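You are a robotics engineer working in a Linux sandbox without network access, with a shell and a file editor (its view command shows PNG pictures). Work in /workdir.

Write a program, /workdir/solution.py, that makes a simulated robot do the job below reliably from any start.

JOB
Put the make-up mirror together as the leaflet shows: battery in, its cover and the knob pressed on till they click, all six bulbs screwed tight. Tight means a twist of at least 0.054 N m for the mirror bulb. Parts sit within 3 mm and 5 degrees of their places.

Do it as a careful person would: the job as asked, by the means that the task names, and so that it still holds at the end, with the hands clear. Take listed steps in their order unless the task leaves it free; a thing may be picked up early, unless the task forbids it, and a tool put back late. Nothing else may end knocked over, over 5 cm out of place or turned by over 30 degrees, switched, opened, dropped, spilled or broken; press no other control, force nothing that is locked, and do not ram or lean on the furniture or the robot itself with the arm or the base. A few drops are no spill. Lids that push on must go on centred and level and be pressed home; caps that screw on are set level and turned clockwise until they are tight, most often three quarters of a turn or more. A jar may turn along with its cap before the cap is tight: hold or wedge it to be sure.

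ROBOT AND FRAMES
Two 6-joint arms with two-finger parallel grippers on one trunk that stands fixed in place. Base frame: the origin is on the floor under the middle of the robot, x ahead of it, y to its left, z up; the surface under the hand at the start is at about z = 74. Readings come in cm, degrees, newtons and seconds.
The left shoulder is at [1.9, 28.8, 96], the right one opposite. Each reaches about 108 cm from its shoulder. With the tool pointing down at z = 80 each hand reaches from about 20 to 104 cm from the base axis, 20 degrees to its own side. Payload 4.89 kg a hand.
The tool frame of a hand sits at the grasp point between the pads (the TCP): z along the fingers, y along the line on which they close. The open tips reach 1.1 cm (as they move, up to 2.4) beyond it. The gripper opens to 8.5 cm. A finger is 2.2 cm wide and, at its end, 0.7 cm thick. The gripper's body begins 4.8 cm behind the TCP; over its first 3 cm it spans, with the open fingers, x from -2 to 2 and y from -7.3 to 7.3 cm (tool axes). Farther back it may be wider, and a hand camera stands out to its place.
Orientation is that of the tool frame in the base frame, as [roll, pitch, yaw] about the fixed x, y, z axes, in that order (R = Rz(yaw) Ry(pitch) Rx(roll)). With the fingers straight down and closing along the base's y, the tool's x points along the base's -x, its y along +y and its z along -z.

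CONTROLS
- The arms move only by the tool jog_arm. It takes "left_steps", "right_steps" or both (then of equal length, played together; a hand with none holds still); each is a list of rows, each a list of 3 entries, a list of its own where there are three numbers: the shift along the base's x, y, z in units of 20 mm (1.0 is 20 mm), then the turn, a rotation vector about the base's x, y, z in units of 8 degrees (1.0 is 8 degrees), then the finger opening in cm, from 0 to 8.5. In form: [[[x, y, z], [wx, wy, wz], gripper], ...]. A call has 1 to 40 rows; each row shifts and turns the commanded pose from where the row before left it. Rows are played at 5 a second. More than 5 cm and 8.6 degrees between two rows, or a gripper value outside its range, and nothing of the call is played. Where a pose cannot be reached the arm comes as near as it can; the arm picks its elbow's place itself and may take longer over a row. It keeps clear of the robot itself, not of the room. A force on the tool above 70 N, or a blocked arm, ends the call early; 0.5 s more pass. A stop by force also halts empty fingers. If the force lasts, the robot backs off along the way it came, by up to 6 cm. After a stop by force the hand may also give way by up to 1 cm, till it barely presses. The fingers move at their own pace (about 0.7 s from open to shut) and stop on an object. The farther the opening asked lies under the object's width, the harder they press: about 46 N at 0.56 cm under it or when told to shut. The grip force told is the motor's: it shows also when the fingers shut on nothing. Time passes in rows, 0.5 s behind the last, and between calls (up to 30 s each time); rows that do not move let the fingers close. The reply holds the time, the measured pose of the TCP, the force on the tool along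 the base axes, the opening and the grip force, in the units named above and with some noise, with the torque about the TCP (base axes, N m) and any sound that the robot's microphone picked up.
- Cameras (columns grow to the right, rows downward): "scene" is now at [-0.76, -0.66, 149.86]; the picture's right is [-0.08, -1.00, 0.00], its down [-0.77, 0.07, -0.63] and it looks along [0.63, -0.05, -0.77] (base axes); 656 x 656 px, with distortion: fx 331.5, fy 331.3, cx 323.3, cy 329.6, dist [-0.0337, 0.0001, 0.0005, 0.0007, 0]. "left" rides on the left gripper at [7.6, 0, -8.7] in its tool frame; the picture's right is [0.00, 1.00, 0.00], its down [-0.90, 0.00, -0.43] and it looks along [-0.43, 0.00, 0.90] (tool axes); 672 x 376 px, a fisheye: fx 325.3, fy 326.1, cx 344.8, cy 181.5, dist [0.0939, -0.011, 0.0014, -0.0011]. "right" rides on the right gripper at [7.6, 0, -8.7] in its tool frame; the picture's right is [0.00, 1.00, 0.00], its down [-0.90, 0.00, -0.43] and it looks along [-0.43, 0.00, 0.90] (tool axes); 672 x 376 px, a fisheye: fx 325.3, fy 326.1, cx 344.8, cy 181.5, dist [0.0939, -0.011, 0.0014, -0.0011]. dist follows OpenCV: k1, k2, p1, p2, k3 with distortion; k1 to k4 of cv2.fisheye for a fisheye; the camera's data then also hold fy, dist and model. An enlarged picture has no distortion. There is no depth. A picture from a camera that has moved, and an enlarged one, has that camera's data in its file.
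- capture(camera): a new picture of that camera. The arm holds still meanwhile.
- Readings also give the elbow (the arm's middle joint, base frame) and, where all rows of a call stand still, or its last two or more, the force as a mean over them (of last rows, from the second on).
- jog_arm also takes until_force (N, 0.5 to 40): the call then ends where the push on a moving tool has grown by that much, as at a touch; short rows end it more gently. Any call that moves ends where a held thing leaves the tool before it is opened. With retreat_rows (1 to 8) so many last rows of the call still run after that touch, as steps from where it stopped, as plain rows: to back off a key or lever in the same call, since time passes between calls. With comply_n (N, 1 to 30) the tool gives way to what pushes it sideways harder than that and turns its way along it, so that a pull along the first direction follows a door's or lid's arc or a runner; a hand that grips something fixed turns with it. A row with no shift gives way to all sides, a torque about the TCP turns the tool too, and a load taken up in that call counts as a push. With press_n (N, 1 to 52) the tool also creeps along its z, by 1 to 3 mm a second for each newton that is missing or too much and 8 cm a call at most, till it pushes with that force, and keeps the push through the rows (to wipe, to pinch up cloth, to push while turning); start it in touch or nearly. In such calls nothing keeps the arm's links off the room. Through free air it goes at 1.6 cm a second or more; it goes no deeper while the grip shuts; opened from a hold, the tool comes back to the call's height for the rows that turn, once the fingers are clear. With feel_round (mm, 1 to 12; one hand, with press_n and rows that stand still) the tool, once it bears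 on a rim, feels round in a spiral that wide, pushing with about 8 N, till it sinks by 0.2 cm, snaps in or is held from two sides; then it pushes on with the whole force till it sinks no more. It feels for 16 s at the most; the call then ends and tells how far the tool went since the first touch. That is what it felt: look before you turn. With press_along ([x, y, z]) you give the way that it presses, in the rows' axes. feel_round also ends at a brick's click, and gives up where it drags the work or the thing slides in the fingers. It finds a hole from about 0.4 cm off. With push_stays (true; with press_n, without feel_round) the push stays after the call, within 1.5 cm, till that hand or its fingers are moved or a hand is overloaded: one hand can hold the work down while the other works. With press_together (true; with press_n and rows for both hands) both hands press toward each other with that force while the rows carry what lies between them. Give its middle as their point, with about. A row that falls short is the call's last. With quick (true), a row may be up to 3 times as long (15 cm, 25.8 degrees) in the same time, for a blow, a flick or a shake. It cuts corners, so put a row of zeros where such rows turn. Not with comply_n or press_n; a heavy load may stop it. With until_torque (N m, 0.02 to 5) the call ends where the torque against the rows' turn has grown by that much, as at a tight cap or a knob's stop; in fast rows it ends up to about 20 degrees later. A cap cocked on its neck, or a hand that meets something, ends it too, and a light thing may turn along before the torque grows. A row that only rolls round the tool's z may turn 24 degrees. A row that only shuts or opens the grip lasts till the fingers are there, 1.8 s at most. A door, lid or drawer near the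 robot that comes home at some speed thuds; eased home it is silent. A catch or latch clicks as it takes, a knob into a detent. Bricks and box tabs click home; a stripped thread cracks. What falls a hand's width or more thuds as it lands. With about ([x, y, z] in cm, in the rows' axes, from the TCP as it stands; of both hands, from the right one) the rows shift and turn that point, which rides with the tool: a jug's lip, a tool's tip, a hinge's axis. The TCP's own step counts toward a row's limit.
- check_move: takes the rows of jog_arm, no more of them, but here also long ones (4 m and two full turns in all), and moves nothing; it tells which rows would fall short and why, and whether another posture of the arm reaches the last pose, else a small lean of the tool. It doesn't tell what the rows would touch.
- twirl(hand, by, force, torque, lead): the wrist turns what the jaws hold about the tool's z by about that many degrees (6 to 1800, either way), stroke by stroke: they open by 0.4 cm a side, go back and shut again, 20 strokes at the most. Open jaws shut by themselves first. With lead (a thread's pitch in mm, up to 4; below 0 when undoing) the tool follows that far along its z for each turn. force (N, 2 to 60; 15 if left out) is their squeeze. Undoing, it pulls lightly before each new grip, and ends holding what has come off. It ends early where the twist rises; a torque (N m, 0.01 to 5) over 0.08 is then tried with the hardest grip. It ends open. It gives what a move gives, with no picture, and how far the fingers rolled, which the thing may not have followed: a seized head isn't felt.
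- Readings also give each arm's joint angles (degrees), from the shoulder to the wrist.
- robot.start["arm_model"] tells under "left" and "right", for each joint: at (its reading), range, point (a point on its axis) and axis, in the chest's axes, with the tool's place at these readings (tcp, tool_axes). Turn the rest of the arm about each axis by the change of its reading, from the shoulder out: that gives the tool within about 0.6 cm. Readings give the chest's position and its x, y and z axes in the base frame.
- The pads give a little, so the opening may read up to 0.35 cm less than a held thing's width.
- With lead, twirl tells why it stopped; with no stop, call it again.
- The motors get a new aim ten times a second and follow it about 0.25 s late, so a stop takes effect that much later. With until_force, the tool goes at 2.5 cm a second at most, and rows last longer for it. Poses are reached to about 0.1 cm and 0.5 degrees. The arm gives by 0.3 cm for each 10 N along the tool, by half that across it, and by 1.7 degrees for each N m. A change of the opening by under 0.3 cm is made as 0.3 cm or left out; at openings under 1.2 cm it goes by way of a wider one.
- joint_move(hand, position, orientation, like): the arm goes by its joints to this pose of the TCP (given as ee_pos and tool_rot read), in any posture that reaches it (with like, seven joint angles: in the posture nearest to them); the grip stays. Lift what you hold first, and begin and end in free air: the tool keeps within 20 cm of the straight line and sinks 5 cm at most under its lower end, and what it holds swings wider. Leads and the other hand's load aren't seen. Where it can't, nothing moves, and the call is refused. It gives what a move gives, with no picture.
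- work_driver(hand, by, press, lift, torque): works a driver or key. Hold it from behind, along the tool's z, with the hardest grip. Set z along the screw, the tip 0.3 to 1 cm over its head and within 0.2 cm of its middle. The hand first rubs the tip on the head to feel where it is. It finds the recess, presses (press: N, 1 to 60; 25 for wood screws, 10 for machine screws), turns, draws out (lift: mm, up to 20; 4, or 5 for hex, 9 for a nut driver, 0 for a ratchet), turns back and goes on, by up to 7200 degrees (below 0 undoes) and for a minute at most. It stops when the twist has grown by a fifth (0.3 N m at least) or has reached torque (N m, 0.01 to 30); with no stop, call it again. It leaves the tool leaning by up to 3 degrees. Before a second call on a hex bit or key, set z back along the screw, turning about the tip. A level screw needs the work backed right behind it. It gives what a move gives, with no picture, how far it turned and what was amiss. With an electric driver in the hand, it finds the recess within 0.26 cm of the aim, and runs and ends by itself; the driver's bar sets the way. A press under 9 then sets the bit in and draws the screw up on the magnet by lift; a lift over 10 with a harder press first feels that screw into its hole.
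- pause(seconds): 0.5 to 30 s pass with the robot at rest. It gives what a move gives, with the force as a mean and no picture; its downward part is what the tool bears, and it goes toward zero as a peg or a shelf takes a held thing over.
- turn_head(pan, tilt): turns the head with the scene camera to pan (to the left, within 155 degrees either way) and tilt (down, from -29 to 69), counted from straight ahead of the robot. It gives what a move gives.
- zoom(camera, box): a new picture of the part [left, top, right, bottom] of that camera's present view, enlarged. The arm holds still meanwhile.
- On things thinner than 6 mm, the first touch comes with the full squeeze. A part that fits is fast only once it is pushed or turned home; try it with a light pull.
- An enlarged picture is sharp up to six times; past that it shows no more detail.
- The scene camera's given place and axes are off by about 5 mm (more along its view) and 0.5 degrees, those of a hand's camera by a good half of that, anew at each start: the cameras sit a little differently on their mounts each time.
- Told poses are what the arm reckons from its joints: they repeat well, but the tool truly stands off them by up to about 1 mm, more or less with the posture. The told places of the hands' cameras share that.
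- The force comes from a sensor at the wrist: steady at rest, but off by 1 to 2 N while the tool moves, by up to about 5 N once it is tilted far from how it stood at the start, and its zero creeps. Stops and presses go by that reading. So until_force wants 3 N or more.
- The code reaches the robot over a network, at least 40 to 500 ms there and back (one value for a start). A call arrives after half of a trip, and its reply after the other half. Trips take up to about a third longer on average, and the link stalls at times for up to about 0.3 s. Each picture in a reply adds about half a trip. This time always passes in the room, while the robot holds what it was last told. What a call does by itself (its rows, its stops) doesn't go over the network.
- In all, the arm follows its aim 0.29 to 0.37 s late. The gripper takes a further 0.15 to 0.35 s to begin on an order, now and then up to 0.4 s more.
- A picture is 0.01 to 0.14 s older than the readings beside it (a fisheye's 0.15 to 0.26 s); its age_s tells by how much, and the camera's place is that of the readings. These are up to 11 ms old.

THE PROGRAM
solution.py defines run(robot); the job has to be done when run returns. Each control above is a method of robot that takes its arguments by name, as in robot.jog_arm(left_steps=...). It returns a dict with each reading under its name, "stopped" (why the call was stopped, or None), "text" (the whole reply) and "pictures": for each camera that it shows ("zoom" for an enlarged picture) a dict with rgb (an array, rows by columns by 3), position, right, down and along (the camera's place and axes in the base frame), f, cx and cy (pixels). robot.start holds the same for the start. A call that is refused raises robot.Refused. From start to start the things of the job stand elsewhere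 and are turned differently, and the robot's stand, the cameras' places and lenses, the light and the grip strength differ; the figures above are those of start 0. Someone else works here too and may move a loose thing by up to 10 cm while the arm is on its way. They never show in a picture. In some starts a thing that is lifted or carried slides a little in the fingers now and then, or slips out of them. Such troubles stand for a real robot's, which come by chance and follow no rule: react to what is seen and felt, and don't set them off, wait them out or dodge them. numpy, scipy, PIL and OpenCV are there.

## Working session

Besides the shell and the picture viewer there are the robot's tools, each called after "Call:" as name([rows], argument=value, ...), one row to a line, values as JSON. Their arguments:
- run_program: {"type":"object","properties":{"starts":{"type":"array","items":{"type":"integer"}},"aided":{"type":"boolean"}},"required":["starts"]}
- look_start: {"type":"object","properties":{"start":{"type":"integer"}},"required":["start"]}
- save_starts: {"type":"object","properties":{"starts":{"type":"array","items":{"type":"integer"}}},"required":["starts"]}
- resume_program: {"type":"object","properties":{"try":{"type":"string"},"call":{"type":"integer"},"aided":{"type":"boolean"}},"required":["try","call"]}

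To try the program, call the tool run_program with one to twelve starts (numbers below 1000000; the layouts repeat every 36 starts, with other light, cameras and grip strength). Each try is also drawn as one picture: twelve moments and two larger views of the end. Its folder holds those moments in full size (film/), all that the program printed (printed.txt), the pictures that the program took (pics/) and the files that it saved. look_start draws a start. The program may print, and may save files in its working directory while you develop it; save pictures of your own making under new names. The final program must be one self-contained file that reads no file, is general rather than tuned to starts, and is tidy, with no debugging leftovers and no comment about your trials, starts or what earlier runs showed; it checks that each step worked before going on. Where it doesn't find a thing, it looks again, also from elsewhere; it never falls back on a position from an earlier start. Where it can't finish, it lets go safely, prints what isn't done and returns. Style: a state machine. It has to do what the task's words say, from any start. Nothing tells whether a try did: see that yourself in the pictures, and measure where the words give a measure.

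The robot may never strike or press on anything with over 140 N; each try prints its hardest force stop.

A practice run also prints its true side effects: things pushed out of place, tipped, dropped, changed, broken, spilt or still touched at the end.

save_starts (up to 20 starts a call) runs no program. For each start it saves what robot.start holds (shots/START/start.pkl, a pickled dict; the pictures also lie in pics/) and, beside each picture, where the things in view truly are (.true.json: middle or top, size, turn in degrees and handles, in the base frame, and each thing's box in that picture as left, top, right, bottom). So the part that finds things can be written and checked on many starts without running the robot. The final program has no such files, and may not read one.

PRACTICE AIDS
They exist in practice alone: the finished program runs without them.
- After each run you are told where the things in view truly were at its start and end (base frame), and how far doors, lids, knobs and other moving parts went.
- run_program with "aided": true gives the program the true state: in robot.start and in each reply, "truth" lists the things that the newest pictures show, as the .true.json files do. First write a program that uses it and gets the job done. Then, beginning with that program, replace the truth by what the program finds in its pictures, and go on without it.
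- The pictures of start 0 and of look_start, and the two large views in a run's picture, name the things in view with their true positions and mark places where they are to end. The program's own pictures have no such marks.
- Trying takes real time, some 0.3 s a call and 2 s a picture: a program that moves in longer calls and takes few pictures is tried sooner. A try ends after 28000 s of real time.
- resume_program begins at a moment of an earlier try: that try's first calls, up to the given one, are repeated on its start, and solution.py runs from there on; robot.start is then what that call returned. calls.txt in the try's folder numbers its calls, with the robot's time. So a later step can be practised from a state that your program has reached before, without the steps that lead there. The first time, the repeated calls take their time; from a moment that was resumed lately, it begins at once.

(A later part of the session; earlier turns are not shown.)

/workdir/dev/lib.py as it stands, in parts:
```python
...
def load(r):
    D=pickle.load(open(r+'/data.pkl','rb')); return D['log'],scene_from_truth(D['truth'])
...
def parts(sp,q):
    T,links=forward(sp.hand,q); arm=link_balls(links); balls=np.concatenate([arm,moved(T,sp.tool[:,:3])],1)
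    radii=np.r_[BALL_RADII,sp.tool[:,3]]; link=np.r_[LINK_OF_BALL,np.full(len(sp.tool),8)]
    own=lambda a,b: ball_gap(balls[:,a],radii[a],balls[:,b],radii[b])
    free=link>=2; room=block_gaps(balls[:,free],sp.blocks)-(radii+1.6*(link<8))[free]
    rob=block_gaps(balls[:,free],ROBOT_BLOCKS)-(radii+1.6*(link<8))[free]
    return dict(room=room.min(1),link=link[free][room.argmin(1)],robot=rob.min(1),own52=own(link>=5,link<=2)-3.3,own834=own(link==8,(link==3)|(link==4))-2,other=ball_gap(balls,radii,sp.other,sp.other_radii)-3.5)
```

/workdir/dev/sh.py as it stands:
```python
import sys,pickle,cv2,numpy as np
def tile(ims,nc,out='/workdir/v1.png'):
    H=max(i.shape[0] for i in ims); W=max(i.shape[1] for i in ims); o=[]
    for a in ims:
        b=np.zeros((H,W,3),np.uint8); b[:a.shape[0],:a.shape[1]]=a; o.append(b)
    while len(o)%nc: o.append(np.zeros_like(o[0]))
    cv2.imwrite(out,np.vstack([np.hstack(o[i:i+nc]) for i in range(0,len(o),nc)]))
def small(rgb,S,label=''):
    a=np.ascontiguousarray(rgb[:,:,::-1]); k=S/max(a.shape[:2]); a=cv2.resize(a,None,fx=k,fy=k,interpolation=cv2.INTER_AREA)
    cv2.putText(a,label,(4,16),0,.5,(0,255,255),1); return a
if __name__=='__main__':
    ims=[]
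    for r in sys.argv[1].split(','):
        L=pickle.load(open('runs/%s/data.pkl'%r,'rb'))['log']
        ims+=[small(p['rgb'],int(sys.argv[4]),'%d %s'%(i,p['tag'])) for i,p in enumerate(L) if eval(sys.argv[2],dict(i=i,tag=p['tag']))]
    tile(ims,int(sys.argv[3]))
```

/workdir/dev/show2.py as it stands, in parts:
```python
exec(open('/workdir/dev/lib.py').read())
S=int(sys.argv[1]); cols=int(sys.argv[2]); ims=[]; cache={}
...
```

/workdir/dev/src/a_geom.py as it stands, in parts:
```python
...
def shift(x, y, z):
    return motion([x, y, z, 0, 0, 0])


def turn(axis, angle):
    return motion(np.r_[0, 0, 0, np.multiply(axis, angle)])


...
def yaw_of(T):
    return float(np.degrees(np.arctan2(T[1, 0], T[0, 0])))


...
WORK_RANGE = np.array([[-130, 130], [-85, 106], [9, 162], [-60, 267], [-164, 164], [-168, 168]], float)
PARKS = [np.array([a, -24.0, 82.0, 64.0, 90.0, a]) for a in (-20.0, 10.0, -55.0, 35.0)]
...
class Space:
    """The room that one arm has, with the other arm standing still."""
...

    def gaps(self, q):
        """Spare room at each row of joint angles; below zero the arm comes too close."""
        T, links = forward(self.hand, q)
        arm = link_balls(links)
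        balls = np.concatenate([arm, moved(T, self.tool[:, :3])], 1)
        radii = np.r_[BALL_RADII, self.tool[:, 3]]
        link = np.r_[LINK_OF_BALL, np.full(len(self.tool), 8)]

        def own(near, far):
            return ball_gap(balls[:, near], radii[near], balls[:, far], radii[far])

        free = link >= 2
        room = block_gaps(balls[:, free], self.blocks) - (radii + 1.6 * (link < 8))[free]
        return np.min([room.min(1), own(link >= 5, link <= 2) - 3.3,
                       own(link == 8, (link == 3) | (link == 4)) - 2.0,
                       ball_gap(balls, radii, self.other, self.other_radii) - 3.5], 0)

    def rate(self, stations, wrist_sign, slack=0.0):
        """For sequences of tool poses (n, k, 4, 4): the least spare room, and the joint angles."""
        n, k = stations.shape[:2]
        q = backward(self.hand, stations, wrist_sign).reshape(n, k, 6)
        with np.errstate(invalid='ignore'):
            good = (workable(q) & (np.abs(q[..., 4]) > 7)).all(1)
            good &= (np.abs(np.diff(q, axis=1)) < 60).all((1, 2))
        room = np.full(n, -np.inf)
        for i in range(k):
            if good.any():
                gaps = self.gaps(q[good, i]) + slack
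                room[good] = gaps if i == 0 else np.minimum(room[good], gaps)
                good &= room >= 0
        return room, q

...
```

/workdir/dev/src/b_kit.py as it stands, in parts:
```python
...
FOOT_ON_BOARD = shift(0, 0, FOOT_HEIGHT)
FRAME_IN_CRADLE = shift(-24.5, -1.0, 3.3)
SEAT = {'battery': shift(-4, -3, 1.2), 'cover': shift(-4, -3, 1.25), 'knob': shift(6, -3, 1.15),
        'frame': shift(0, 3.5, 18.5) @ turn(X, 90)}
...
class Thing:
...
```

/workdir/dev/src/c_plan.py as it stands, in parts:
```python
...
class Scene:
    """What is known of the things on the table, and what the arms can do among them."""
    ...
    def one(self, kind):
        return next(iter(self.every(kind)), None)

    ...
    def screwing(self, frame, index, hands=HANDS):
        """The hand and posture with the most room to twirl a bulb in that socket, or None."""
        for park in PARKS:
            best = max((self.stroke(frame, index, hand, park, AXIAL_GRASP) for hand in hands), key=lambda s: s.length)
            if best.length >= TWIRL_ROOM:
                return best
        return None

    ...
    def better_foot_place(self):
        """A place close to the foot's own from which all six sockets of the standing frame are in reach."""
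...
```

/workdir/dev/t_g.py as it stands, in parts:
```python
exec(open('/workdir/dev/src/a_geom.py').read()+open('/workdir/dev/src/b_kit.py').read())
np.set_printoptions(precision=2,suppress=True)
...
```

```bash
cd /workdir && cat runs/018_start3/notes.txt | cut -c1-190 | sed -n 1,140p
```

```text
9 c6 board 0.68 [82.76 20.73 74.80]@-135
28 c12 calibrate right 0.89 [0.07 -0.08 0.11 0.02 -0.22 -0.05] |foo err [0.02 0.26 -0.00] tilt 0/0
50 c19 calibrate left 0.85 [-0.01 -0.00 -0.27 0.23 -0.21 -0.01] |foo err [0.01 0.06 -0.00] tilt 0/0
54 c21 survey [8.00 -3.00] #0
54 c22 recognise battery 0.89 [70.74 26.06 75.80]@101 |bat err [-0.16 0.16 0.00] tilt 0/0 #1
54 c23 recognise bulb 0.71 [55.63 3.97 76.63]@140 |bul err [-0.03 0.00 0.10] tilt 90/87 #2
54 c24 recognise bulb 0.75 [67.00 12.76 76.55]@-105 |bul err [-0.07 0.03 0.06] tilt 95/97 #3
54 c25 recognise bulb 0.57 [56.22 -4.84 75.71]@-17 |bul err [-0.02 -0.00 0.03] tilt 92/91 #4
54 c26 recognise bulb 0.65 [96.82 19.73 76.53]@81 |bul err [-0.14 0.17 0.04] tilt 90/90 #5
54 c27 recognise bulb 0.79 [57.22 11.68 76.51]@43 |bul err [-0.24 -0.11 -0.26] tilt 90/71 #6
54 c28 recognise bulb 0.28 [60.92 0.39 76.66]@111 |bul err [3.83 4.11 0.39] tilt 92/48 #7
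54 c29 recognise bulb 0.23 [66.16 -6.66 76.50]@170 |bul err [9.53 -3.45 0.45] tilt 92/65 #8
54 c30 recognise knob 0.74 [77.76 30.96 75.65]@0 |kno err [-0.14 0.16 0.05] tilt 0/0 #9
62 c32 survey [33.00 2.00] #10
62 c33 recognise bulb 0.21 [91.44 16.27 76.48]@-80 |bul err [-3.87 -3.27 -0.35] tilt 90/67 #11
62 c34 recognise bulb 0.30 [66.25 -8.89 76.48]@6 |bul err [9.65 -4.03 0.83] tilt 92/92 #12
66 c36 survey [20.00 14.00] #13
66 c37 recognise cover 0.59 [74.57 -22.72 75.25]@129 |cov err [-0.03 0.08 0.05] tilt 0/0 #14
66 c38 recognise bulb 0.66 [85.32 -13.04 75.68]@139 |bul err [-0.05 0.11 -0.03] tilt 90/89 #15
66 c38 things |foo err [0.01 0.06 -0.00] tilt 0/0 |fra err [-0.04 0.12 -0.00] tilt 0/0 |lea err [-0.18 0.39 0.00] tilt 0/0 |bat err [-0.16 0.16 0.00] tilt 0/0 |bul err [-0.03 0.00 0.10] tilt
66 c38 take battery left 0.24 0.00 1.00 -20.00 seat
76 c42 again battery 0.85 [0.15 -0.00 0.00 0.00 0.00 -0.27] |bat err [-0.01 0.15 0.00] tilt 0/0 #16
83 c45 gripped battery 3.19 42.70 [0.40 -0.10 -0.50]
89 c48 held battery 0.77 0.76 [0.00 0.09 -0.00 0.01 0.09 0.02] [0.09 0.09 -0.13 0.01 1.38 -0.00] |bat err [0.01 0.13 0.03] tilt 0/0 |bat err [-0.06 0.07 0.16] tilt 0/1 #17
89 c48 base foot 0.80 [-0.04 0.07 0.00 0.00 0.00 -0.04] |foo err [-0.03 0.13 -0.00] tilt 0/0 #18
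92 c50 above [-0.30 0.00 -1.10] |bat err [0.08 0.17 0.00] tilt 0/0
95 c51 lowered 0.01 [-0.30 -0.10 3.00] [] |bat err [-0.00 0.10 0.01] tilt 0/0
100 c53 let go [-0.40 -0.10 -1.10] [] |bat err [-0.03 0.08 0.00] tilt 0/0
100 c54 placed battery 0.88 0.20 [-0.06 -0.08 0.17 -1.45 1.69 0.52] |bat err [-0.09 0.00 0.17] tilt 0/2 #19
100 c54 take cover left 1.01 0.40 1.00 -20.00 seat
107 c57 again cover 0.72 [0.10 0.02 0.00 0.00 0.00 -0.12] |cov err [0.07 0.11 0.05] tilt 0/0 #20
115 c61 gripped cover 4.64 42.80 [-1.50 0.40 1.60]
122 c64 held cover 0.67 0.63 [-0.08 0.04 -0.01 0.01 -0.06 -0.06] [-0.13 0.04 -0.03 0.01 0.87 -0.05] |cov err [-0.02 0.06 0.06] tilt 0/0 |cov err [0.01 0.10 0.08] tilt 0/0 #21
122 c64 base foot 0.80 [0.02 -0.00 0.00 0.00 0.00 -0.09] |foo err [-0.01 0.12 -0.00] tilt 0/0 #22
127 c68 above [0.10 0.40 -1.10] |cov err [0.01 0.07 -0.03] tilt 0/0
131 c69 lowered 0.16 [0.40 -0.30 0.20] [] |cov err [0.04 0.05 0.01] tilt 0/0
135 c71 let go [0.00 0.30 -1.10] [] |cov err [-0.01 0.08 -0.15] tilt 0/0
135 c72 placed cover 0.75 0.14 [0.01 0.03 0.14 0.36 -0.36 0.03] |cov err [0.00 0.11 -0.01] tilt 0/0 #23
144 c76 touch [0.05 0.01 0.08 0.07 0.07 -0.08] [-0.50 -0.30 1.00] []
146 c77 press 14 [0.01 0.00 -0.06 0.07 -0.07 -0.08] [-4.80 0.70 13.00] ['heard: snap']
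149 c79 take knob left 0.06 0.00 1.00 -20.00 seat
154 c82 again knob 0.79 [0.26 -0.04 0.00 0.00 0.00 0.00] |kno err [0.12 0.12 0.05] tilt 0/0 #24
161 c85 gripped knob 2.52 42.70 [0.00 -0.10 0.30]
166 c88 held knob 0.76 0.78 [-0.01 0.07 0.01 0.01 0.02 -0.00] [-0.05 0.07 0.07 0.01 0.23 -0.00] |kno err [0.09 0.09 -0.02] tilt 0/0 |kno err [0.13 0.09 -0.08] tilt 0/0 #25
166 c88 base foot 0.78 [0.11 0.08 0.00 0.00 0.00 0.11] |foo err [0.10 0.20 -0.00] tilt 0/0 #26
171 c92 above [0.20 0.30 -0.20] |kno err [0.12 0.05 0.02] tilt 0/0
174 c93 lowered 0.52 [0.00 -1.10 -0.40] [] |kno err [0.12 0.02 -0.03] tilt 0/0
180 c94 felt 0.02 [-0.07 -0.13 0.02 0.34 -0.61 0.41] [0.20 1.00 1.50] [] |kno err [0.10 0.04 -0.03] tilt 1/0
186 c97 let go [-0.70 -0.60 -0.60] [] |kno err [0.15 0.16 -0.05] tilt 0/0
186 c98 placed knob 0.81 0.15 [-0.07 -0.05 0.12 -0.05 -0.28 0.10] |kno err [0.08 0.11 0.07] tilt 0/0 #27
195 c102 touch [0.02 -0.05 -0.01 0.05 -0.22 0.10] [-0.10 0.30 1.10] []
197 c103 press 14 [0.07 -0.06 -0.03 0.05 -0.22 0.10] [-3.70 1.00 14.00] []
199 c104 press 23 [0.06 -0.06 -0.04 0.09 -0.44 0.10] [-3.20 1.70 22.00] []
201 c105 press 32 [0.03 -0.03 -0.15 0.12 -0.34 0.10] [-7.00 2.30 32.50] ['heard: snap']
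204 c107 take bulb left 0.33 0.05 1.00 -20.00 ('ring', 0)
211 c110 again bulb 0.73 [0.25 0.01 -0.00 12.62 12.03 -10.06] |bul err [0.11 0.02 -0.01] tilt 90/89 #28
218 c113 gripped bulb 3.36 20.30 [1.80 -0.50 1.10]
227 c116 held bulb 0.50 0.50 [-0.04 0.04 0.02 0.02 -0.68 -0.10] [-0.05 0.04 0.03 0.03 -0.59 -0.10] |bul err [-0.05 0.00 0.04] tilt 1/0 |bul err [-0.05 0.01 0.03] tilt 1/0 #29
227 c116 base board 0.73 [-0.02 -0.02 0.00 0.00 0.00 -0.18] #30
231 c119 above [1.30 -0.20 -1.40] |bul err [-0.06 -0.03 0.05] tilt 1/0
234 c120 lowered 0.04 [1.40 0.80 3.50] [] |bul err [-0.07 -0.01 0.02] tilt 2/0
238 c122 let go [1.30 0.20 -0.20] [] |bul err [-0.00 0.08 -0.02] tilt 0/0
238 c123 placed bulb 0.57 0.05 [-0.02 -0.05 0.02 0.99 -0.27 0.15] |bul err [-0.01 0.05 -0.00] tilt 0/1 #31
238 c123 take bulb left 0.46 0.05 1.00 -20.00 ('ring', 5)
247 c126 again bulb 0.76 [0.11 0.12 -0.08 0.92 -0.65 0.14] |bul err [0.09 0.13 -0.00] tilt 90/86 #32
253 c129 gripped bulb 3.32 16.90 [-0.50 0.10 1.70]
262 c132 held bulb 0.54 0.54 [0.13 0.04 0.07 -0.26 -0.14 -0.04] [0.12 0.04 0.09 -0.08 0.58 0.08] |bul err [0.03 0.02 0.04] tilt 3/0 |bul err [0.02 0.01 0.03] tilt 3/0 #33
262 c132 base board 0.70 [-0.08 0.28 0.00 0.00 0.00 0.45] #34
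268 c136 above [-1.30 0.50 1.10] |bul err [0.08 0.06 -0.06] tilt 4/0
270 c137 lowered 0.86 [-1.00 -3.10 0.10] [] |bul err [0.08 0.01 -0.06] tilt 2/0
273 c140 held bulb 0.56 0.56 [-0.05 0.00 0.00 0.40 -1.18 -0.25] [-0.05 0.00 0.01 0.41 -1.31 -0.24] |bul err [0.05 -0.03 -0.03] tilt 3/1 |bul err [0.05 -0.03 -0.03] tilt 3/1 #35
273 c140 base board 0.72 [-0.03 0.01 0.00 0.00 0.00 0.02] #36
278 c144 above [-1.70 0.40 0.90] |bul err [0.07 0.01 0.05] tilt 4/0
282 c145 lowered 0.07 [-1.10 -0.20 1.90] [] |bul err [0.11 0.04 0.05] tilt 4/0
286 c147 let go [-0.50 0.10 0.80] [] |bul err [0.06 0.08 -0.02] tilt 0/0
286 c148 placed bulb 0.58 0.10 [0.07 -0.07 0.01 -0.70 0.61 0.04] |bul err [0.12 0.00 -0.01] tilt 0/0 #37
286 c148 take bulb right 0.54 0.05 1.00 -20.00 ('ring', 3)
303 c153 again bulb 0.76 [0.22 0.30 -0.02 3.78 3.25 -0.85] |bul err [0.05 0.11 -0.02] tilt 95/93 #38
311 c157 gripped bulb 3.36 20.80 [1.30 -1.90 3.90]
321 c160 held bulb 0.43 0.40 [-0.08 0.07 0.10 0.09 0.98 0.31] [-0.08 0.06 0.12 -0.37 -8.33 0.49] |bul err [0.15 0.09 -0.02] tilt 1/1 |bul err [0.31 0.10 -0.03] tilt 1/8 #39
321 c160 base board 0.74 [0.16 -0.13 0.00 0.00 0.00 -0.20] #40
322 c161 above [0.90 -0.20 1.30] |bul err [0.12 0.11 -0.01] tilt 0/0
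326 c162 lowered 0.02 [1.10 -0.60 3.70] [] |bul err [0.10 0.16 -0.00] tilt 0/0
330 c164 let go [1.30 -0.90 0.20] [] |bul err [0.10 0.09 -0.02] tilt 0/0
330 c165 placed bulb 0.57 0.06 [-0.00 0.06 0.02 0.05 -0.46 -0.02] |bul err [0.10 0.15 -0.00] tilt 0/0 #41
330 c165 take bulb right 0.81 0.50 1.00 -20.00 ('ring', 2)
338 c168 again bulb 0.70 [0.15 0.08 0.04 -1.45 0.43 -0.00] |bul err [0.13 0.07 0.04] tilt 92/89 #42
346 c172 gripped bulb 3.32 15.90 [-1.40 0.60 2.30]
355 c175 held bulb 0.46 0.47 [-0.10 0.04 -0.04 -0.67 1.02 0.72] [-0.10 0.04 -0.05 -0.68 1.29 0.73] |bul err [0.09 0.12 0.03] tilt 2/1 |bul err [0.09 0.12 0.03] tilt 2/1 #43
355 c175 base board 0.69 [-0.12 -0.01 0.00 0.00 0.00 -0.03] #44
357 c176 above [-0.60 0.00 2.70] |bul err [0.03 0.17 0.09] tilt 1/0
360 c177 lowered 0.06 [-0.20 0.50 5.60] [] |bul err [0.05 0.16 0.04] tilt 0/0
364 c179 let go [-0.70 0.50 1.70] [] |bul err [0.05 0.15 -0.02] tilt 0/0
364 c180 placed bulb 0.65 0.08 [0.01 0.02 0.08 0.43 -0.64 0.03] |bul err [0.08 0.17 0.06] tilt 0/0 #45
364 c180 take bulb left 2.23 1.82 1.00 -20.00 None
379 c184 again bulb 0.68 [0.18 -0.08 -0.05 -2.13 -0.29 0.01] |bul err [0.05 0.09 -0.01] tilt 90/90 #46
385 c187 gripped bulb 3.32 20.70 [-1.50 0.00 -0.80]
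391 c190 held bulb 0.50 0.50 [-0.02 0.04 -0.01 -0.01 -0.65 -0.18] [-0.00 0.04 -0.03 0.09 -0.60 -0.15] |bul err [0.02 0.08 0.01] tilt 90/89 |bul err [0.00 0.08 0.02] tilt 90/89 #47
393 c191 above [-1.10 0.10 -1.70] |bul err [0.04 0.08 0.01] tilt 90/89
396 c192 lowered 0.03 [-0.90 -0.10 -0.30] [] |bul err [0.02 0.08 0.03] tilt 90/89
400 c194 let go [-0.50 0.10 -2.10] [] |bul err [0.03 0.05 0.00] tilt 90/89
400 c194 take bulb left 1.69 0.35 1.00 -20.00 ('ring', 0)
406 c197 again bulb 0.70 [0.03 0.07 -0.06 -1.83 -1.10 0.67] |bul err [0.06 0.11 -0.08] tilt 90/88 #48
413 c200 gripped bulb 3.32 16.50 [0.90 0.20 2.00]
420 c203 held bulb 0.42 0.43 [0.07 0.05 0.03 -0.31 0.88 0.47] [0.07 0.05 0.04 -0.35 1.14 0.42] |bul err [0.04 0.01 -0.06] tilt 1/1 |bul err [0.05 0.01 -0.06] tilt 1/1 #49
420 c203 base board 0.66 [-0.08 0.02 0.00 0.00 0.00 0.00] #50
422 c204 above [-2.40 -0.10 -1.20] |bul err [0.01 0.03 -0.01] tilt 0/0
424 c205 lowered 0.87 [-2.60 -0.50 -3.10] [] |bul err [0.10 0.01 -0.05] tilt 1/0
428 c208 held bulb 0.50 0.50 [0.01 0.04 0.01 0.64 -0.32 -0.13] [0.01 0.04 0.01 0.60 -0.30 -0.16] |bul err [0.06 0.01 -0.02] tilt 1/0 |bul err [0.06 0.00 -0.02] tilt 1/0 #51
428 c208 base board 0.67 [-0.03 0.01 0.00 0.00 0.00 0.00] #52
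429 c209 above [-2.60 0.40 -2.60] |bul err [0.06 0.04 -0.06] tilt 0/0
433 c210 lowered -0.06 [-2.30 -0.20 0.60] [] |bul err [0.07 0.07 -0.08] tilt 0/0
437 c212 let go [-2.30 0.50 -2.70] [] |bul err [-0.09 0.14 -0.02] tilt 0/0
437 c213 placed bulb 0.51 0.13 [0.11 -0.05 -0.05 -0.31 -0.33 0.07] |bul err [0.02 0.08 -0.07] tilt 0/0 #53
437 c213 take bulb right 2.83 2.17 1.00 -20.00 None
451 c217 again bulb 0.81 [0.10 0.02 0.13 1.62 2.92 0.12] |bul err [0.05 0.13 0.11] tilt 90/90 #54
459 c221 gripped bulb 3.40 16.80 [-0.20 0.50 1.40]
465 c224 held bulb 0.57 0.51 [-0.01 0.03 0.05 0.01 -0.57 -0.47] [0.03 0.03 -0.02 -0.02 3.33 -0.59] |bul err [0.06 0.07 0.07] tilt 90/89 |bul err [0.02 0.02 0.17] tilt 90/93 #55
470 c228 above [0.60 0.50 1.10] |bul err [0.07 0.08 0.07] tilt 90/89
473 c229 lowered 0.03 [1.20 0.80 1.80] [] |bul err [0.08 0.16 0.03] tilt 90/89
478 c231 let go [0.90 0.40 1.30] [] |bul err [0.79 -0.59 0.00] tilt 90/89
478 c231 take bulb left 0.59 0.15 1.00 -20.00 ('ring', 1)
491 c235 again bulb 0.70 [-0.76 0.75 -0.00 2.98 -3.16 1.05] |bul err [0.04 0.15 -0.07] tilt 90/85 #56
498 c238 gripped bulb 3.32 20.20 [-0.10 -0.50 1.70]
505 c241 held bulb 0.45 0.45 [0.04 0.03 0.07 -0.07 3.28 0.51] [0.03 0.03 0.09 -0.07 3.85 0.47] |bul err [-0.04 -0.03 -0.01] tilt 4/3 |bul err [-0.03 -0.01 -0.01] tilt 4/3 #57
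505 c241 base board 0.62 [0.13 -0.17 0.00 0.00 0.00 -0.20] #58
508 c243 held bulb 0.45 0.46 [0.02 -0.00 0.06 0.31 0.93 -0.44] [0.01 -0.00 0.07 0.50 1.13 -0.31] |bul err [-0.00 -0.02 0.01] tilt 1/1 |bul err [0.00 -0.00 0.00] tilt 1/1 #59
508 c243 base board 0.63 [0.00 -0.02 0.00 0.00 0.00 -0.01] #60
513 c247 above [1.50 -0.90 -0.70] |bul err [0.02 -0.01 -0.02] tilt 0/0
516 c248 lowered -0.02 [1.30 -0.10 2.50] [] |bul err [-0.02 0.05 -0.03] tilt 0/0
521 c250 let go [1.00 -1.00 -1.50] [] |bul err [-0.01 0.06 -0.02] tilt 0/0
521 c251 placed bulb 0.61 0.06 [-0.04 -0.04 0.00 0.25 -0.24 0.03] |bul err [-0.05 0.02 -0.01] tilt 0/0 #61
521 c251 take frame left 2.40 0.25 1.00 -20.00 seat
528 c254 again frame 0.80 [0.07 -0.07 0.00 0.00 0.00 -0.02] |fra err [0.03 0.05 -0.00] tilt 0/0 #62
536 c258 gripped frame 3.97 43.00 [0.50 -0.10 2.30]
538 c260 held frame 0.75 0.78 [-0.03 -0.05 -0.02 0.00 0.08 -0.09] [0.02 -0.06 -0.05 -0.00 -0.02 -0.12] |fra err [-0.03 0.04 -0.00] tilt 0/0 |fra err [0.01 0.01 0.01] tilt 0/0 #63
546 c262 held frame 0.78 0.78 [-0.09 0.02 -0.00 -0.00 -0.01 0.15] [-0.07 0.02 0.00 -0.00 -0.11 0.13] |fra err [-0.00 0.03 -0.03] tilt 90/90 |fra err [-0.00 0.03 -0.02] tilt 90/90 #64
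546 c262 base foot 0.32 [0.00 0.00 0.00 0.00 0.00 0.00] |foo err [0.10 0.20 -0.00] tilt 0/0 #65
549 c264 above [-3.80 -0.30 -5.20] |fra err [0.02 0.07 -0.03] tilt 90/89
552 c265 lowered 2.90 [-3.90 -0.70 -5.50] [] |fra err [-0.03 0.07 0.00] tilt 90/89
```

```bash
cd /workdir && cat dev/t_p2.py; python - <<'E'
import pickle,re,numpy as np
exec(open('dev/lib.py').read())
D=pickle.load(open('runs/019_start2/chk.pkl','rb'))
print(len(D)); print(D[0][1][:900])
E
```

```text
import sys,time; sys.path.insert(0,'/workdir/dev')
for f in ('src/a_geom.py','src/b_kit.py','src/c_plan.py','truthscene.py'): exec(open('/workdir/dev/'+f).read())
from lay import truth
np.set_printoptions(precision=1,suppress=True,linewidth=200)
for fx,fy in ((44.5,18),(44.5,13),(49.5,13),(54.5,53),(49.5,58),(49.5,53),(44.5,58),(44.5,53),(54.5,48)):
    sc=Scene(); board=shift(fx,fy,74.8)@turn(Z,-90)
    sc.things+=[Thing('board',board),Thing('foot',board@FOOT_ON_BOARD),Thing('frame',board@FRAME_IN_CRADLE),Thing('leaflet',board@shift(-2,25,-.8))]
    print('foot',fx,fy)
    if fx==54.5 and fy==53:
        for i in range(6): print(backward('left',socket_pose(board@FOOT_ON_BOARD@SEAT['frame'],i)@AXIAL_GRASP@shift(0,0,-2),-1))
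    for dx,dy in ((0,0),(0,4.4),(-2,4),(2,4)):
        row=[]
        for a in (-26,-13,0,10,18,26):
            sc.one('foot').pose=board@FOOT_ON_BOARD@shift(dx,dy,0)@turn(Z,a); up=sc.one('foot').pose@SEAT['frame']
            o=[sc.screwing(up,i) for i in range(6)]
            row.append(''.join('--' if a is None else '%s%d'%(a.hand[0],min(9,(a.rolls[1]-a.rolls[0])//36)) for a in o))
        print('  ',dx,dy,row)
300
every row is in reach
```

```bash
cd /workdir && python - <<'E'
import pickle,re,numpy as np
exec(open('dev/lib.py').read())
D=pickle.load(open('runs/019_start2/chk.pkl','rb'))
from collections import Counter
print(Counter(re.sub(r'[\d.]+','N',t)[:150] for _,t in D).most_common(5))
sp=Space('left',[],PARKS[0],3.4)
rows=[]
for qs,t in D:
    m=re.search(r'rows? (\d+)',t)
    if m:
        k=int(m.group(1))-1
        q=qs[k]; p=parts(sp,qs[k:k+1])
        rows.append((*q[3:],p['own834'][0],p['own52'][0],k))
R=np.array(rows); 
R=R[np.argsort(np.abs(R[:,1]))]
print(R[(np.abs(R[:,1])>100)][:60].round(1))
E
```

```text
[('left hand would fall short: row N (row N: joint N at its end (N is at the shoulder); short by N cm and N degrees; no clear posture reaches the last po', 73), ('left hand would fall short: row N (row N: joint N at its end (N is at the shoulder); short by N cm and N degrees; another posture of the arm reaches t', 25), ("left hand would fall short: row N, N, N, N, N (row N: the arm would meet the robot's body; short by N cm and N degrees; no clear posture reaches the l", 17), ("left hand would fall short: row N, N, N, N, N, N, N (row N: the arm would meet the robot's body; short by N cm and N degrees; no clear posture reaches", 15), ('every row is in reach', 12)]
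[[ -68.  -100.5  -79.8    7.4   12.    11. ]
 [ -37.3  101.4  -41.5   -2.4    5.9   11. ]
 [ 221.  -102.2   41.7   -2.4    1.4    9. ]
 [ 213.1 -102.2  147.4   -2.1    1.2   15. ]
 [ 206.4 -102.3  -21.7   -3.5    1.8    9. ]
 [ 197.5 -102.6  -28.    -2.7    3.3   10. ]
 [ -23.8  103.4  -25.5   -2.6    3.5   11. ]
 [ -28.7  103.6    3.    -4.     3.7    8. ]
 [ 206.8 -103.7 -147.2   -2.1    2.2   15. ]
 [ 199.2 -104.    -9.4   -2.8    3.3    7. ]
 [ 206.4 -104.2  -53.3   -1.5    2.3    7. ]
 [ -25.1  104.6  -53.2   -5.9    4.2    8. ]
 [ -20.8  104.7  159.1   -2.3    3.1   14. ]
 [ -16.6  105.    53.4   -2.3    2.2   10. ]
 [ 197.2 -105.1  118.7   -2.     4.2   10. ]
 [ 192.9 -105.2  130.6   -2.2    5.    10. ]
 [ -23.4  105.6   34.1   -3.8    3.2    9. ]
 [ 208.5 -105.7 -108.3   -2.6    3.3   11. ]
 [ -11.2  106.2 -144.2   -2.2    2.2   16. ]
 [ -21.   106.2 -114.6   -2.3    3.     8. ]
 [ -32.5  106.8 -102.6   -4.9    4.6    9. ]
 [ 203.4 -106.8 -115.7   -2.5    3.9   10. ]
 [ 198.8 -106.9   37.    -5.2    4.2    9. ]
 [ -41.9  107.2  -62.9   -5.5    7.7   15. ]
 [ -27.7  107.3  125.8   -2.8    4.1   10. ]
 [ -24.1  107.3 -114.8   -2.5    3.7    9. ]
 [ -27.6  107.4  -43.5   -5.5    5.5    8. ]
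 [ -15.6  107.6   74.    -2.5    3.2   14. ]
 [ -14.8  107.8    6.7   -2.5    3.1    9. ]
 [ -22.4  108.1  104.    -2.4    4.3    9. ]
 [ 233.2 -108.2 -162.3   -2.1    3.2   15. ]
 [ 207.4 -108.4   78.7   -6.6    4.5    8. ]
 [ -13.1  108.8   29.3   -2.9    3.1   10. ]
 [ -17.9  108.8  146.5   -2.9    3.8   10. ]
 [ 198.6 -108.9 -134.7   -2.8    4.9   10. ]
 [ 199.2 -109.  -138.1   -3.1    4.8   10. ]
 [ 222.9 -109.2  -27.3   -2.3    3.    17. ]
 [ -15.7  109.4  108.2   -2.3    4.5   11. ]
 [ 218.5 -109.8   78.1   -7.     4.3   13. ]
 [ 193.7 -110.1 -103.6   -2.4    6.7   11. ]
 [ 191.5 -110.3  -30.8   -2.7    6.5    9. ]
 [ 191.3 -111.    88.3   -2.2    7.6   10. ]
 [ -33.9  111.6   79.    -3.9    5.9   16. ]
 [ -17.7  112.8  158.9   -3.6    4.1   11. ]
 [ -14.2  113.4  139.6   -2.5    4.4   18. ]
 [ -10.6  113.5  108.3   -2.2    5.2   17. ]
 [ 218.5 -114.3  126.5   -3.8    4.9   16. ]
 [ 190.2 -117.2   38.    -5.4    9.1   13. ]
 [ -43.8  117.8 -121.6   -5.     7.3   15. ]
 [  -2.8  118.2   49.7   -2.2    5.9   19. ]
 [ 240.5 -118.3   41.1   -2.5    7.9   20. ]
 [ 226.3 -119.6  -61.6   -5.2    6.5   21. ]
 [ -57.   123.1   90.1   -5.    11.    21. ]
 [ -56.   127.6 -131.7   -6.2   10.9   21. ]
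 [ 237.4 -128.3  119.6   -5.9    8.1   23. ]
 [ -58.6  129.3 -107.2   -6.2   11.6   23. ]
 [  -5.5  131.2  -44.5   -5.2   10.7   25. ]
 [  -5.1  132.8  138.9   -2.1    7.2   20. ]
 [ -61.4  133.6 -111.6   -6.2   12.6   22. ]
 [ 173.4 -134.5  123.7   -0.7   19.5   26. ]]
```

```bash
cd /workdir && python - <<'E'
import pickle,re,numpy as np
exec(open('dev/lib.py').read())
D=pickle.load(open('runs/019_start2/chk.pkl','rb'))
sp=Space('left',[],PARKS[0],3.4)
rows=[]
for qs,t in D:
    m=re.search(r'rows? (\d+)',t)
    if m and 'meet' in t:
        k=int(m.group(1))-1
        q=qs[k]; p=parts(sp,qs[k:k+1])
        rows.append((*q[3:],p['own834'][0],p['own52'][0],k))
R=np.array(rows); 
R=R[R[:,3]>-1.3]
R=R[np.argsort(np.abs(R[:,1]))]
print(R.round(1))
E
```

```text
[[ 173.4 -134.5  123.7   -0.7   19.5   26. ]
 [ 170.3 -135.5  -75.2   -0.9   16.5   26. ]
 [ 171.2 -137.2  112.8   -1.    20.4   26. ]
 [ 167.3 -139.9  -64.4   -0.2   17.7   26. ]
 [ 161.6 -143.3  111.9    0.5   23.7   28. ]
 [  11.6  149.2  -69.    -0.9   16.4   28. ]
 [  14.6  149.3  -72.1   -0.6   16.9   29. ]
 [ 161.6 -151.4 -108.     0.3   23.9   31. ]
 [ 133.3  155.1   76.8    0.9   23.7   33. ]
 [  64.4 -155.5  -50.1    0.8   23.9   31. ]
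 [  40.5 -156.1   96.9    1.1   24.2   33. ]
 [ 117.5  156.1   60.3    0.5   23.7   33. ]
 [ 167.7  156.5   75.     0.7   24.1   32. ]
 [  19.5 -156.7  -72.9    0.6   24.1   32. ]
 [ 166.4  156.7 -105.8    0.6   24.1   32. ]
 [ 103.5  157.2 -124.8    0.5   23.7   33. ]
 [   2.6 -157.3  -59.8    0.4   21.2   33. ]
 [ 156.3  157.5   73.8    0.5   23.9   33. ]
 [  35.2 -157.5  -62.8    0.4   24.3   33. ]
 [ 112.   157.5   41.9    1.    23.7   33. ]
 [ 158.9  157.6  -96.7    0.8   24.    33. ]
 [  59.9 -157.7   98.     0.7   23.9   33. ]
 [ 112.3  157.9   53.3    0.5   23.7   34. ]
 [  88.4 -157.9  100.8    0.6   23.7   33. ]
 [ 133.   158.2  -95.7    0.8   23.7   33. ]
 [  12.3 -158.3   90.2    0.9   22.8   34. ]
 [  -1.8 -158.4  -79.9    0.5   20.5   33. ]
 [  26.4 -158.5   95.     0.7   24.5   34. ]
 [   1.4 -158.6   93.6    0.8   21.    34. ]
 [  87.9  158.9   63.1    0.2   23.7   34. ]
 [  84.4  159.    63.3    0.2   23.8   33. ]
 [ 184.1  159.2   69.1    0.2   24.4   33. ]
 [  98.4  159.4 -142.     0.8   23.7   33. ]
 [  79.7 -159.5  -43.1    0.8   23.7   34. ]
 [  -4.1 -159.6  -86.2    0.6   20.1   34. ]
 [  -1.7 -159.8  -49.3    0.5   20.5   34. ]
 [ -51.3 -159.9  -38.4   -0.6   14.1   34. ]
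 [  51.5 -160.4   87.6    0.7   24.    35. ]
 [ -20.4 -160.4  107.4    0.1   17.4   34. ]
 [  35.6  160.4   73.8    0.1   18.9   35. ]
 [ 146.5 -160.5  -74.3    0.1   23.8   34. ]
 [  60.9  160.7   71.2    0.    23.4   34. ]
 [ -45.5 -160.8  -81.4   -0.3   14.6   34. ]
 [ 118.4 -161.   124.3    0.1   23.6   35. ]
 [ 184.6  161.  -114.8   -0.    24.4   35. ]
 [ 214.6  161.    71.1   -0.    21.8   35. ]
 [ 219.3  161.2 -118.8   -0.    21.    34. ]
 [  99.5 -161.3   95.8    0.3   23.6   35. ]
 [  68.6  161.5   62.8   -0.1   23.9   35. ]
 [  36.7  161.6   80.1    0.1   19.4   35. ]
 [ 163.8 -161.6 -124.8   -0.2   24.    35. ]
 [ 211.   161.7   81.2    0.1   22.4   34. ]
 [ 137.8 -161.7  -84.     0.2   23.7   35. ]
 [ 145.2  161.7  101.3    0.6   23.8   35. ]
 [ 227.4  161.7   78.4   -0.6   19.5   35. ]
 [ -17.1 -161.8  -75.2   -0.1   17.9   35. ]
 [ 195.3  161.8   58.9   -0.    24.5   35. ]
 [ 101.9  161.8   97.8    0.6   23.7   34. ]
 [  54.5  162.2 -128.7    0.2   24.1   35. ]
 [  37.2  162.2   65.1   -0.2   19.7   35. ]
 [ -44.8 -162.2  155.5   -0.4   14.6   35. ]
 [ -27.2 -162.3  -93.2    0.6   16.4   35. ]
 [ 132.9 -162.5  102.8   -0.1   23.7   35. ]
 [  61.8  162.6   85.4    0.1   24.    35. ]
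 [ 126.5 -162.9  114.1   -0.2   23.6   35. ]
 [ 205.   163.1  -88.4   -0.5   23.5   35. ]
 [ 128.6 -163.3  -80.6   -0.1   23.6   35. ]
 [ -30.4 -163.5  -47.     0.4   16.    36. ]
 [ 135.7 -163.5  -83.9   -0.    23.7   36. ]
 [  93.6 -163.6  -96.5    0.5   23.6   36. ]
 [ -35.1 -163.6  -35.7    0.1   15.5   36. ]
 [ 188.2  163.7 -131.4    0.3   24.4   35. ]
 [ 130.8 -163.9  -80.5   -0.2   23.6   36. ]
 [ -25.7 -164.1  -38.1    0.4   16.6   36. ]
 [  46.4  165.  -140.2    0.4   24.2   36. ]
 [ 141.6  165.7  107.4    0.4   23.8   36. ]
 [ -39.3 -165.9  -97.4   -0.5   15.1   36. ]
 [  53.2  166.3  -83.4    0.2   24.1   37. ]
 [ 154.6 -166.4   64.8   -1.    23.8   37. ]
 [  76.1  166.6  103.2    0.3   23.8   37. ]
 [ -33.2 -166.6  -99.7   -0.3   15.7   37. ]
 [ -14.9 -166.7  -42.     0.3   18.2   37. ]
 [  74.9  166.8  -76.2    0.3   23.8   37. ]
 [  74.3  167.3  -74.3    0.3   23.8   37. ]
 [ 141.8 -167.3  -39.9   -1.    23.7   37. ]
 [  22.8 -167.9 -114.     0.2   24.5   37. ]
 [  89.4  169.6  -68.3   -0.1   23.7   38. ]
 [  51.3  169.7  -70.9    0.2   24.1   38. ]]
```

```bash
cd /workdir && cat > dev/t_r.py <<'E'
import sys
exec(open('/workdir/dev/lib.py').read())
wag=float(sys.argv[1]); extra=float(sys.argv[2])
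WORK_RANGE[4]=(-wag,wag)
src=open('/workdir/dev/src/a_geom.py').read()
if extra:
    import re
    old=Space.gaps
    i=src.index('    def gaps(self, q):'); j=src.index('    def rate(')
    import textwrap
    exec(textwrap.dedent(src[i:j]).replace('- 2.0,','- %f,'%(2+extra))); Space.gaps=gaps
L=[(-90,*p) for p in ((44.5,18),(44.5,13),(49.5,13),(54.5,18),(54.5,13),(49.5,18),(54.5,53),(49.5,58),(49.5,53),(44.5,58),(44.5,53),(54.5,58))]
L+=[(-135,*p) for p in ((79.6,2.5),(90.2,13.1),(83.1,20.1),(83.1,13.1),(83.1,6),(79.6,9.5),(83.1,-1.1),(86.7,16.6),(86.7,2.5))]
for yaw,fx,fy in L:
    sc=Scene(); board=shift(fx,fy,74.8)@turn(Z,yaw)
    sc.things+=[Thing('board',board),Thing('foot',board@FOOT_ON_BOARD),Thing('frame',board@FRAME_IN_CRADLE),Thing('leaflet',board@shift(-2,25,-.8))]
    def row(foot):
        o=[sc.screwing(foot@SEAT['frame'],i) for i in range(6)]
        return ' '.join('----' if a is None else '%s%3d'%(a.hand[0],a.length) for a in o)
    r=row(sc.one('foot').pose); e=''
    if '--' in r:
        g=sc.better_foot_place(); e='NONE' if g is None else '%s %d -> %s'%(g.offset[:2,3],yaw_of(g.offset),row(g.pose))
    print(yaw,fx,fy,r,e,flush=True)
E
(python dev/t_r.py 164 0 > /tmp/r0.txt &  python dev/t_r.py 153 0.6 > /tmp/r1.txt; wait; python dev/t_r.py 164 1.2 > /tmp/r2.txt); cat /tmp/r0.txt; echo; cat /tmp/r1.txt; echo; cat /tmp/r2.txt
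```

```text
-90 44.5 18 l330 l165 ---- l165 l330 l165 [0.  4.2] 0 -> l330 l180 l330 l180 l330 l180
-90 44.5 13 l330 l150 l330 l150 l330 l150 
-90 49.5 13 l330 l165 l330 l165 l330 l165 
-90 54.5 18 l330 l330 l330 l330 l330 l330 
-90 54.5 13 l330 l180 l330 l180 l330 l180 
-90 49.5 18 l330 l180 l330 l180 l330 l180 
-90 54.5 53 l330 l330 l330 l330 l330 l330 
-90 49.5 58 ---- ---- ---- ---- ---- ---- [0.  4.2] 0 -> l330 l330 l330 l330 l330 l330
-90 49.5 53 ---- ---- ---- ---- ---- ---- [0.  4.2] 0 -> l330 l330 l330 l330 l330 l330
-90 44.5 58 ---- ---- ---- ---- ---- ---- [0.  4.2] -24 -> l285 l330 l330 l225 l330 l330
-90 44.5 53 ---- ---- ---- ---- ---- ---- NONE
-90 54.5 58 l330 l330 l330 l330 l330 l330 
-135 79.6 2.5 l330 l330 l330 l330 l330 l330 
-135 90.2 13.1 l330 l330 l330 l330 l330 l330 
-135 83.1 20.1 l330 l330 l330 l330 l330 l330 
-135 83.1 13.1 l330 l330 l330 l330 l330 l330 
-135 83.1 6 l330 l330 l330 l330 l330 l330 
-135 79.6 9.5 l330 l330 l330 l330 l330 l330 
-135 83.1 -1.1 l330 l330 l330 l330 l330 l330 
-135 86.7 16.6 l330 l330 l330 l330 l330 l330 
-135 86.7 2.5 l330 l330 l330 l330 l330 l330 

-90 44.5 18 l330 l165 ---- l165 l330 l165 [0.  4.2] 0 -> l330 l180 l330 l180 l330 l180
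-90 44.5 13 l330 l150 l330 l150 l330 l150 
-90 49.5 13 l330 l165 l330 l165 l330 l165 
-90 54.5 18 l330 l195 l330 l195 l330 l195 
-90 54.5 13 l330 l180 l330 l180 l330 l180 
-90 49.5 18 l330 l180 l330 l180 l330 l180 
-90 54.5 53 l330 l330 l330 l330 l330 l330 
-90 49.5 58 ---- ---- ---- ---- ---- ---- [0.  4.2] 0 -> l330 l330 l330 l330 l330 l330
-90 49.5 53 ---- ---- ---- ---- ---- ---- [0.  4.2] 0 -> l330 l330 l330 l330 l330 l330
-90 44.5 58 ---- ---- ---- ---- ---- ---- [0.  4.2] -24 -> l285 l330 l330 l225 l330 l330
-90 44.5 53 ---- ---- ---- ---- ---- ---- NONE
-90 54.5 58 l330 l330 l330 l330 l330 l330 
-135 79.6 2.5 l330 l330 l330 l330 l330 l330 
-135 90.2 13.1 l330 l330 l330 l330 l330 l330 
-135 83.1 20.1 l330 l330 l330 l330 l330 l330 
-135 83.1 13.1 l330 l330 l330 l330 l330 l330 
-135 83.1 6 l330 l330 l330 l330 l330 l330 
-135 79.6 9.5 l330 l330 l330 l330 l330 l330 
-135 83.1 -1.1 l330 l330 l330 l330 l330 l330 
-135 86.7 16.6 l330 l330 l330 l330 l330 l330 
-135 86.7 2.5 l330 l330 l330 l330 l330 l330 

-90 44.5 18 l330 l150 ---- l150 l330 l150 [0.  4.2] 0 -> l330 l165 l330 l165 l330 l165
-90 44.5 13 l330 ---- l330 ---- l330 ---- [0.  4.2] 0 -> l330 l150 l330 l150 l330 l150
-90 49.5 13 l330 l165 l330 l165 l330 l165 
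-90 54.5 18 l330 l180 l330 l180 l330 l180 
-90 54.5 13 l330 l165 l330 l165 l330 l165 
-90 49.5 18 l330 l165 l330 l165 l330 l165 
-90 54.5 53 l330 l330 l330 l330 l330 l330 
-90 49.5 58 ---- ---- ---- ---- ---- ---- [0.  4.2] 0 -> l330 l330 l330 l330 l330 l330
-90 49.5 53 ---- ---- ---- ---- ---- ---- [0.  4.2] 0 -> l330 l330 l330 l330 l330 l330
-90 44.5 58 ---- ---- ---- ---- ---- ---- [0.  4.2] -24 -> l285 l330 l330 l225 l330 l330
-90 44.5 53 ---- ---- ---- ---- ---- ---- NONE
-90 54.5 58 l330 l330 l330 l330 l330 l330 
-135 79.6 2.5 l330 l330 l330 l330 l330 l330 
-135 90.2 13.1 l330 l330 l330 l330 l330 l330 
-135 83.1 20.1 l330 l330 l330 l330 l330 l330 
-135 83.1 13.1 l330 l330 l330 l330 l330 l330 
-135 83.1 6 l330 l330 l330 l330 l330 l330 
-135 79.6 9.5 l330 l330 l330 l330 l330 l330 
-135 83.1 -1.1 l330 l330 l330 l330 l330 l330 
-135 86.7 16.6 l330 l330 l330 l330 l330 l330 
-135 86.7 2.5 l330 l330 l330 l330 l330 l330 
```

```bash
cd /workdir && cut -c1-700 runs/019_start2/notes.txt | head -6; ls runs/018_start2; head -5 runs/018_start2/calls.txt | cut -c1-300; grep -l "out of reach" runs/018*/* 2>/dev/null; cat /tmp/st.py
```

```text
17 c5 at [43.50 0.00 122.30 47.40 -124.30 132.20]
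17 c5 ["left hand would fall short: row 37, 38, 39, 40 (row 37: the arm would meet the robot's body; short by 0.2 cm and 5.0 degrees; another posture of the arm reaches the last pose)"]
25 c6 [49.50 7.80 99.00 30.40 -154.30 -50.30] None ["left hand out of reach, approached as far as the arm can: row 37 (row 37: the arm would meet the robot's body; short by 0.2 cm and 5.0 degrees)", "left joints allow a turn about the tool's z of: [120.0, -220.0]"] ['stopped', 'text', 'clock', 'left_ee_pos', 'left_tool_rot', 'left_ft_force', 'left_wrist_torque', 'left_opening', 'left_gripper_force', 'left_joint angles', 'left_elbow', 'left hand out of reach, approached as far as the arm can', 'right_ee_pos', 'right_tool_rot', 'right_ft_force', 'right_wrist_torque', 'right_opening', 'right_gripper_force', 'right_joint angles', 'right_elbow', "left joints allow a turn about the tool's z of", '
26 c7 [49.50 7.80 99.00 30.40 -154.30 -50.30] None ["left joints allow a turn about the tool's z of: [120.0, -220.0]"]
30 c8 base [30.00 -10.10 110.10 89.90 -90.00 -0.10]
30 c8 [30.00 -10.10 110.10 101.46 -93.60 151.36] ['every row is in reach']
calls.txt
film
film.png
log.pkl
notes.txt
pics
printed.txt
solution.py
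states.pkl
1 1.5 s jog_arm
2 2.8 s jog_arm
3 6.3 s jog_arm
4 6.4 s capture
5 10.0 s jog_arm
runs/018_start0/solution.py
runs/018_start1/solution.py
runs/018_start11/solution.py
runs/018_start13/solution.py
runs/018_start17/solution.py
runs/018_start19/solution.py
runs/018_start2/solution.py
runs/018_start3/solution.py
runs/018_start4/solution.py
runs/018_start5/solution.py
runs/018_start6/solution.py
runs/018_start8/solution.py
import glob,re,sys
for d in sorted(glob.glob('/workdir/runs/%s*'%sys.argv[1])):
    out=[];cur=None
    for l in open(d+'/notes.txt'):
        w=l.split()
        if len(w)<4: continue
        if w[2]=='stroke': cur=['s%s L%d'%(w[3],float(w[6]))]; out.append(cur)
        elif w[2]=='in': cur.append('in %s%s %s'%(w[3],'!' if w[5]=='True' else '',w[6]))
        elif w[2]=='turned': cur.append('t %s F%s'%(w[3],w[5])); cur.append('P')
        elif w[2]=='pull': cur[-1]+=' %.1f'%float(w[4]); last=w[3]
        elif w[2]=='twirled':
            m=re.search(r'\[(.*?)\] ',l).group(1); n=[int(x) for x in re.findall(r'\d+',m)]
            cur.append('@%s tw %d %s'%(last,sum(n),n[-2:]))
    print(d.split('_')[-1]); 
    for c in out: print('   ',' | '.join(c))
```

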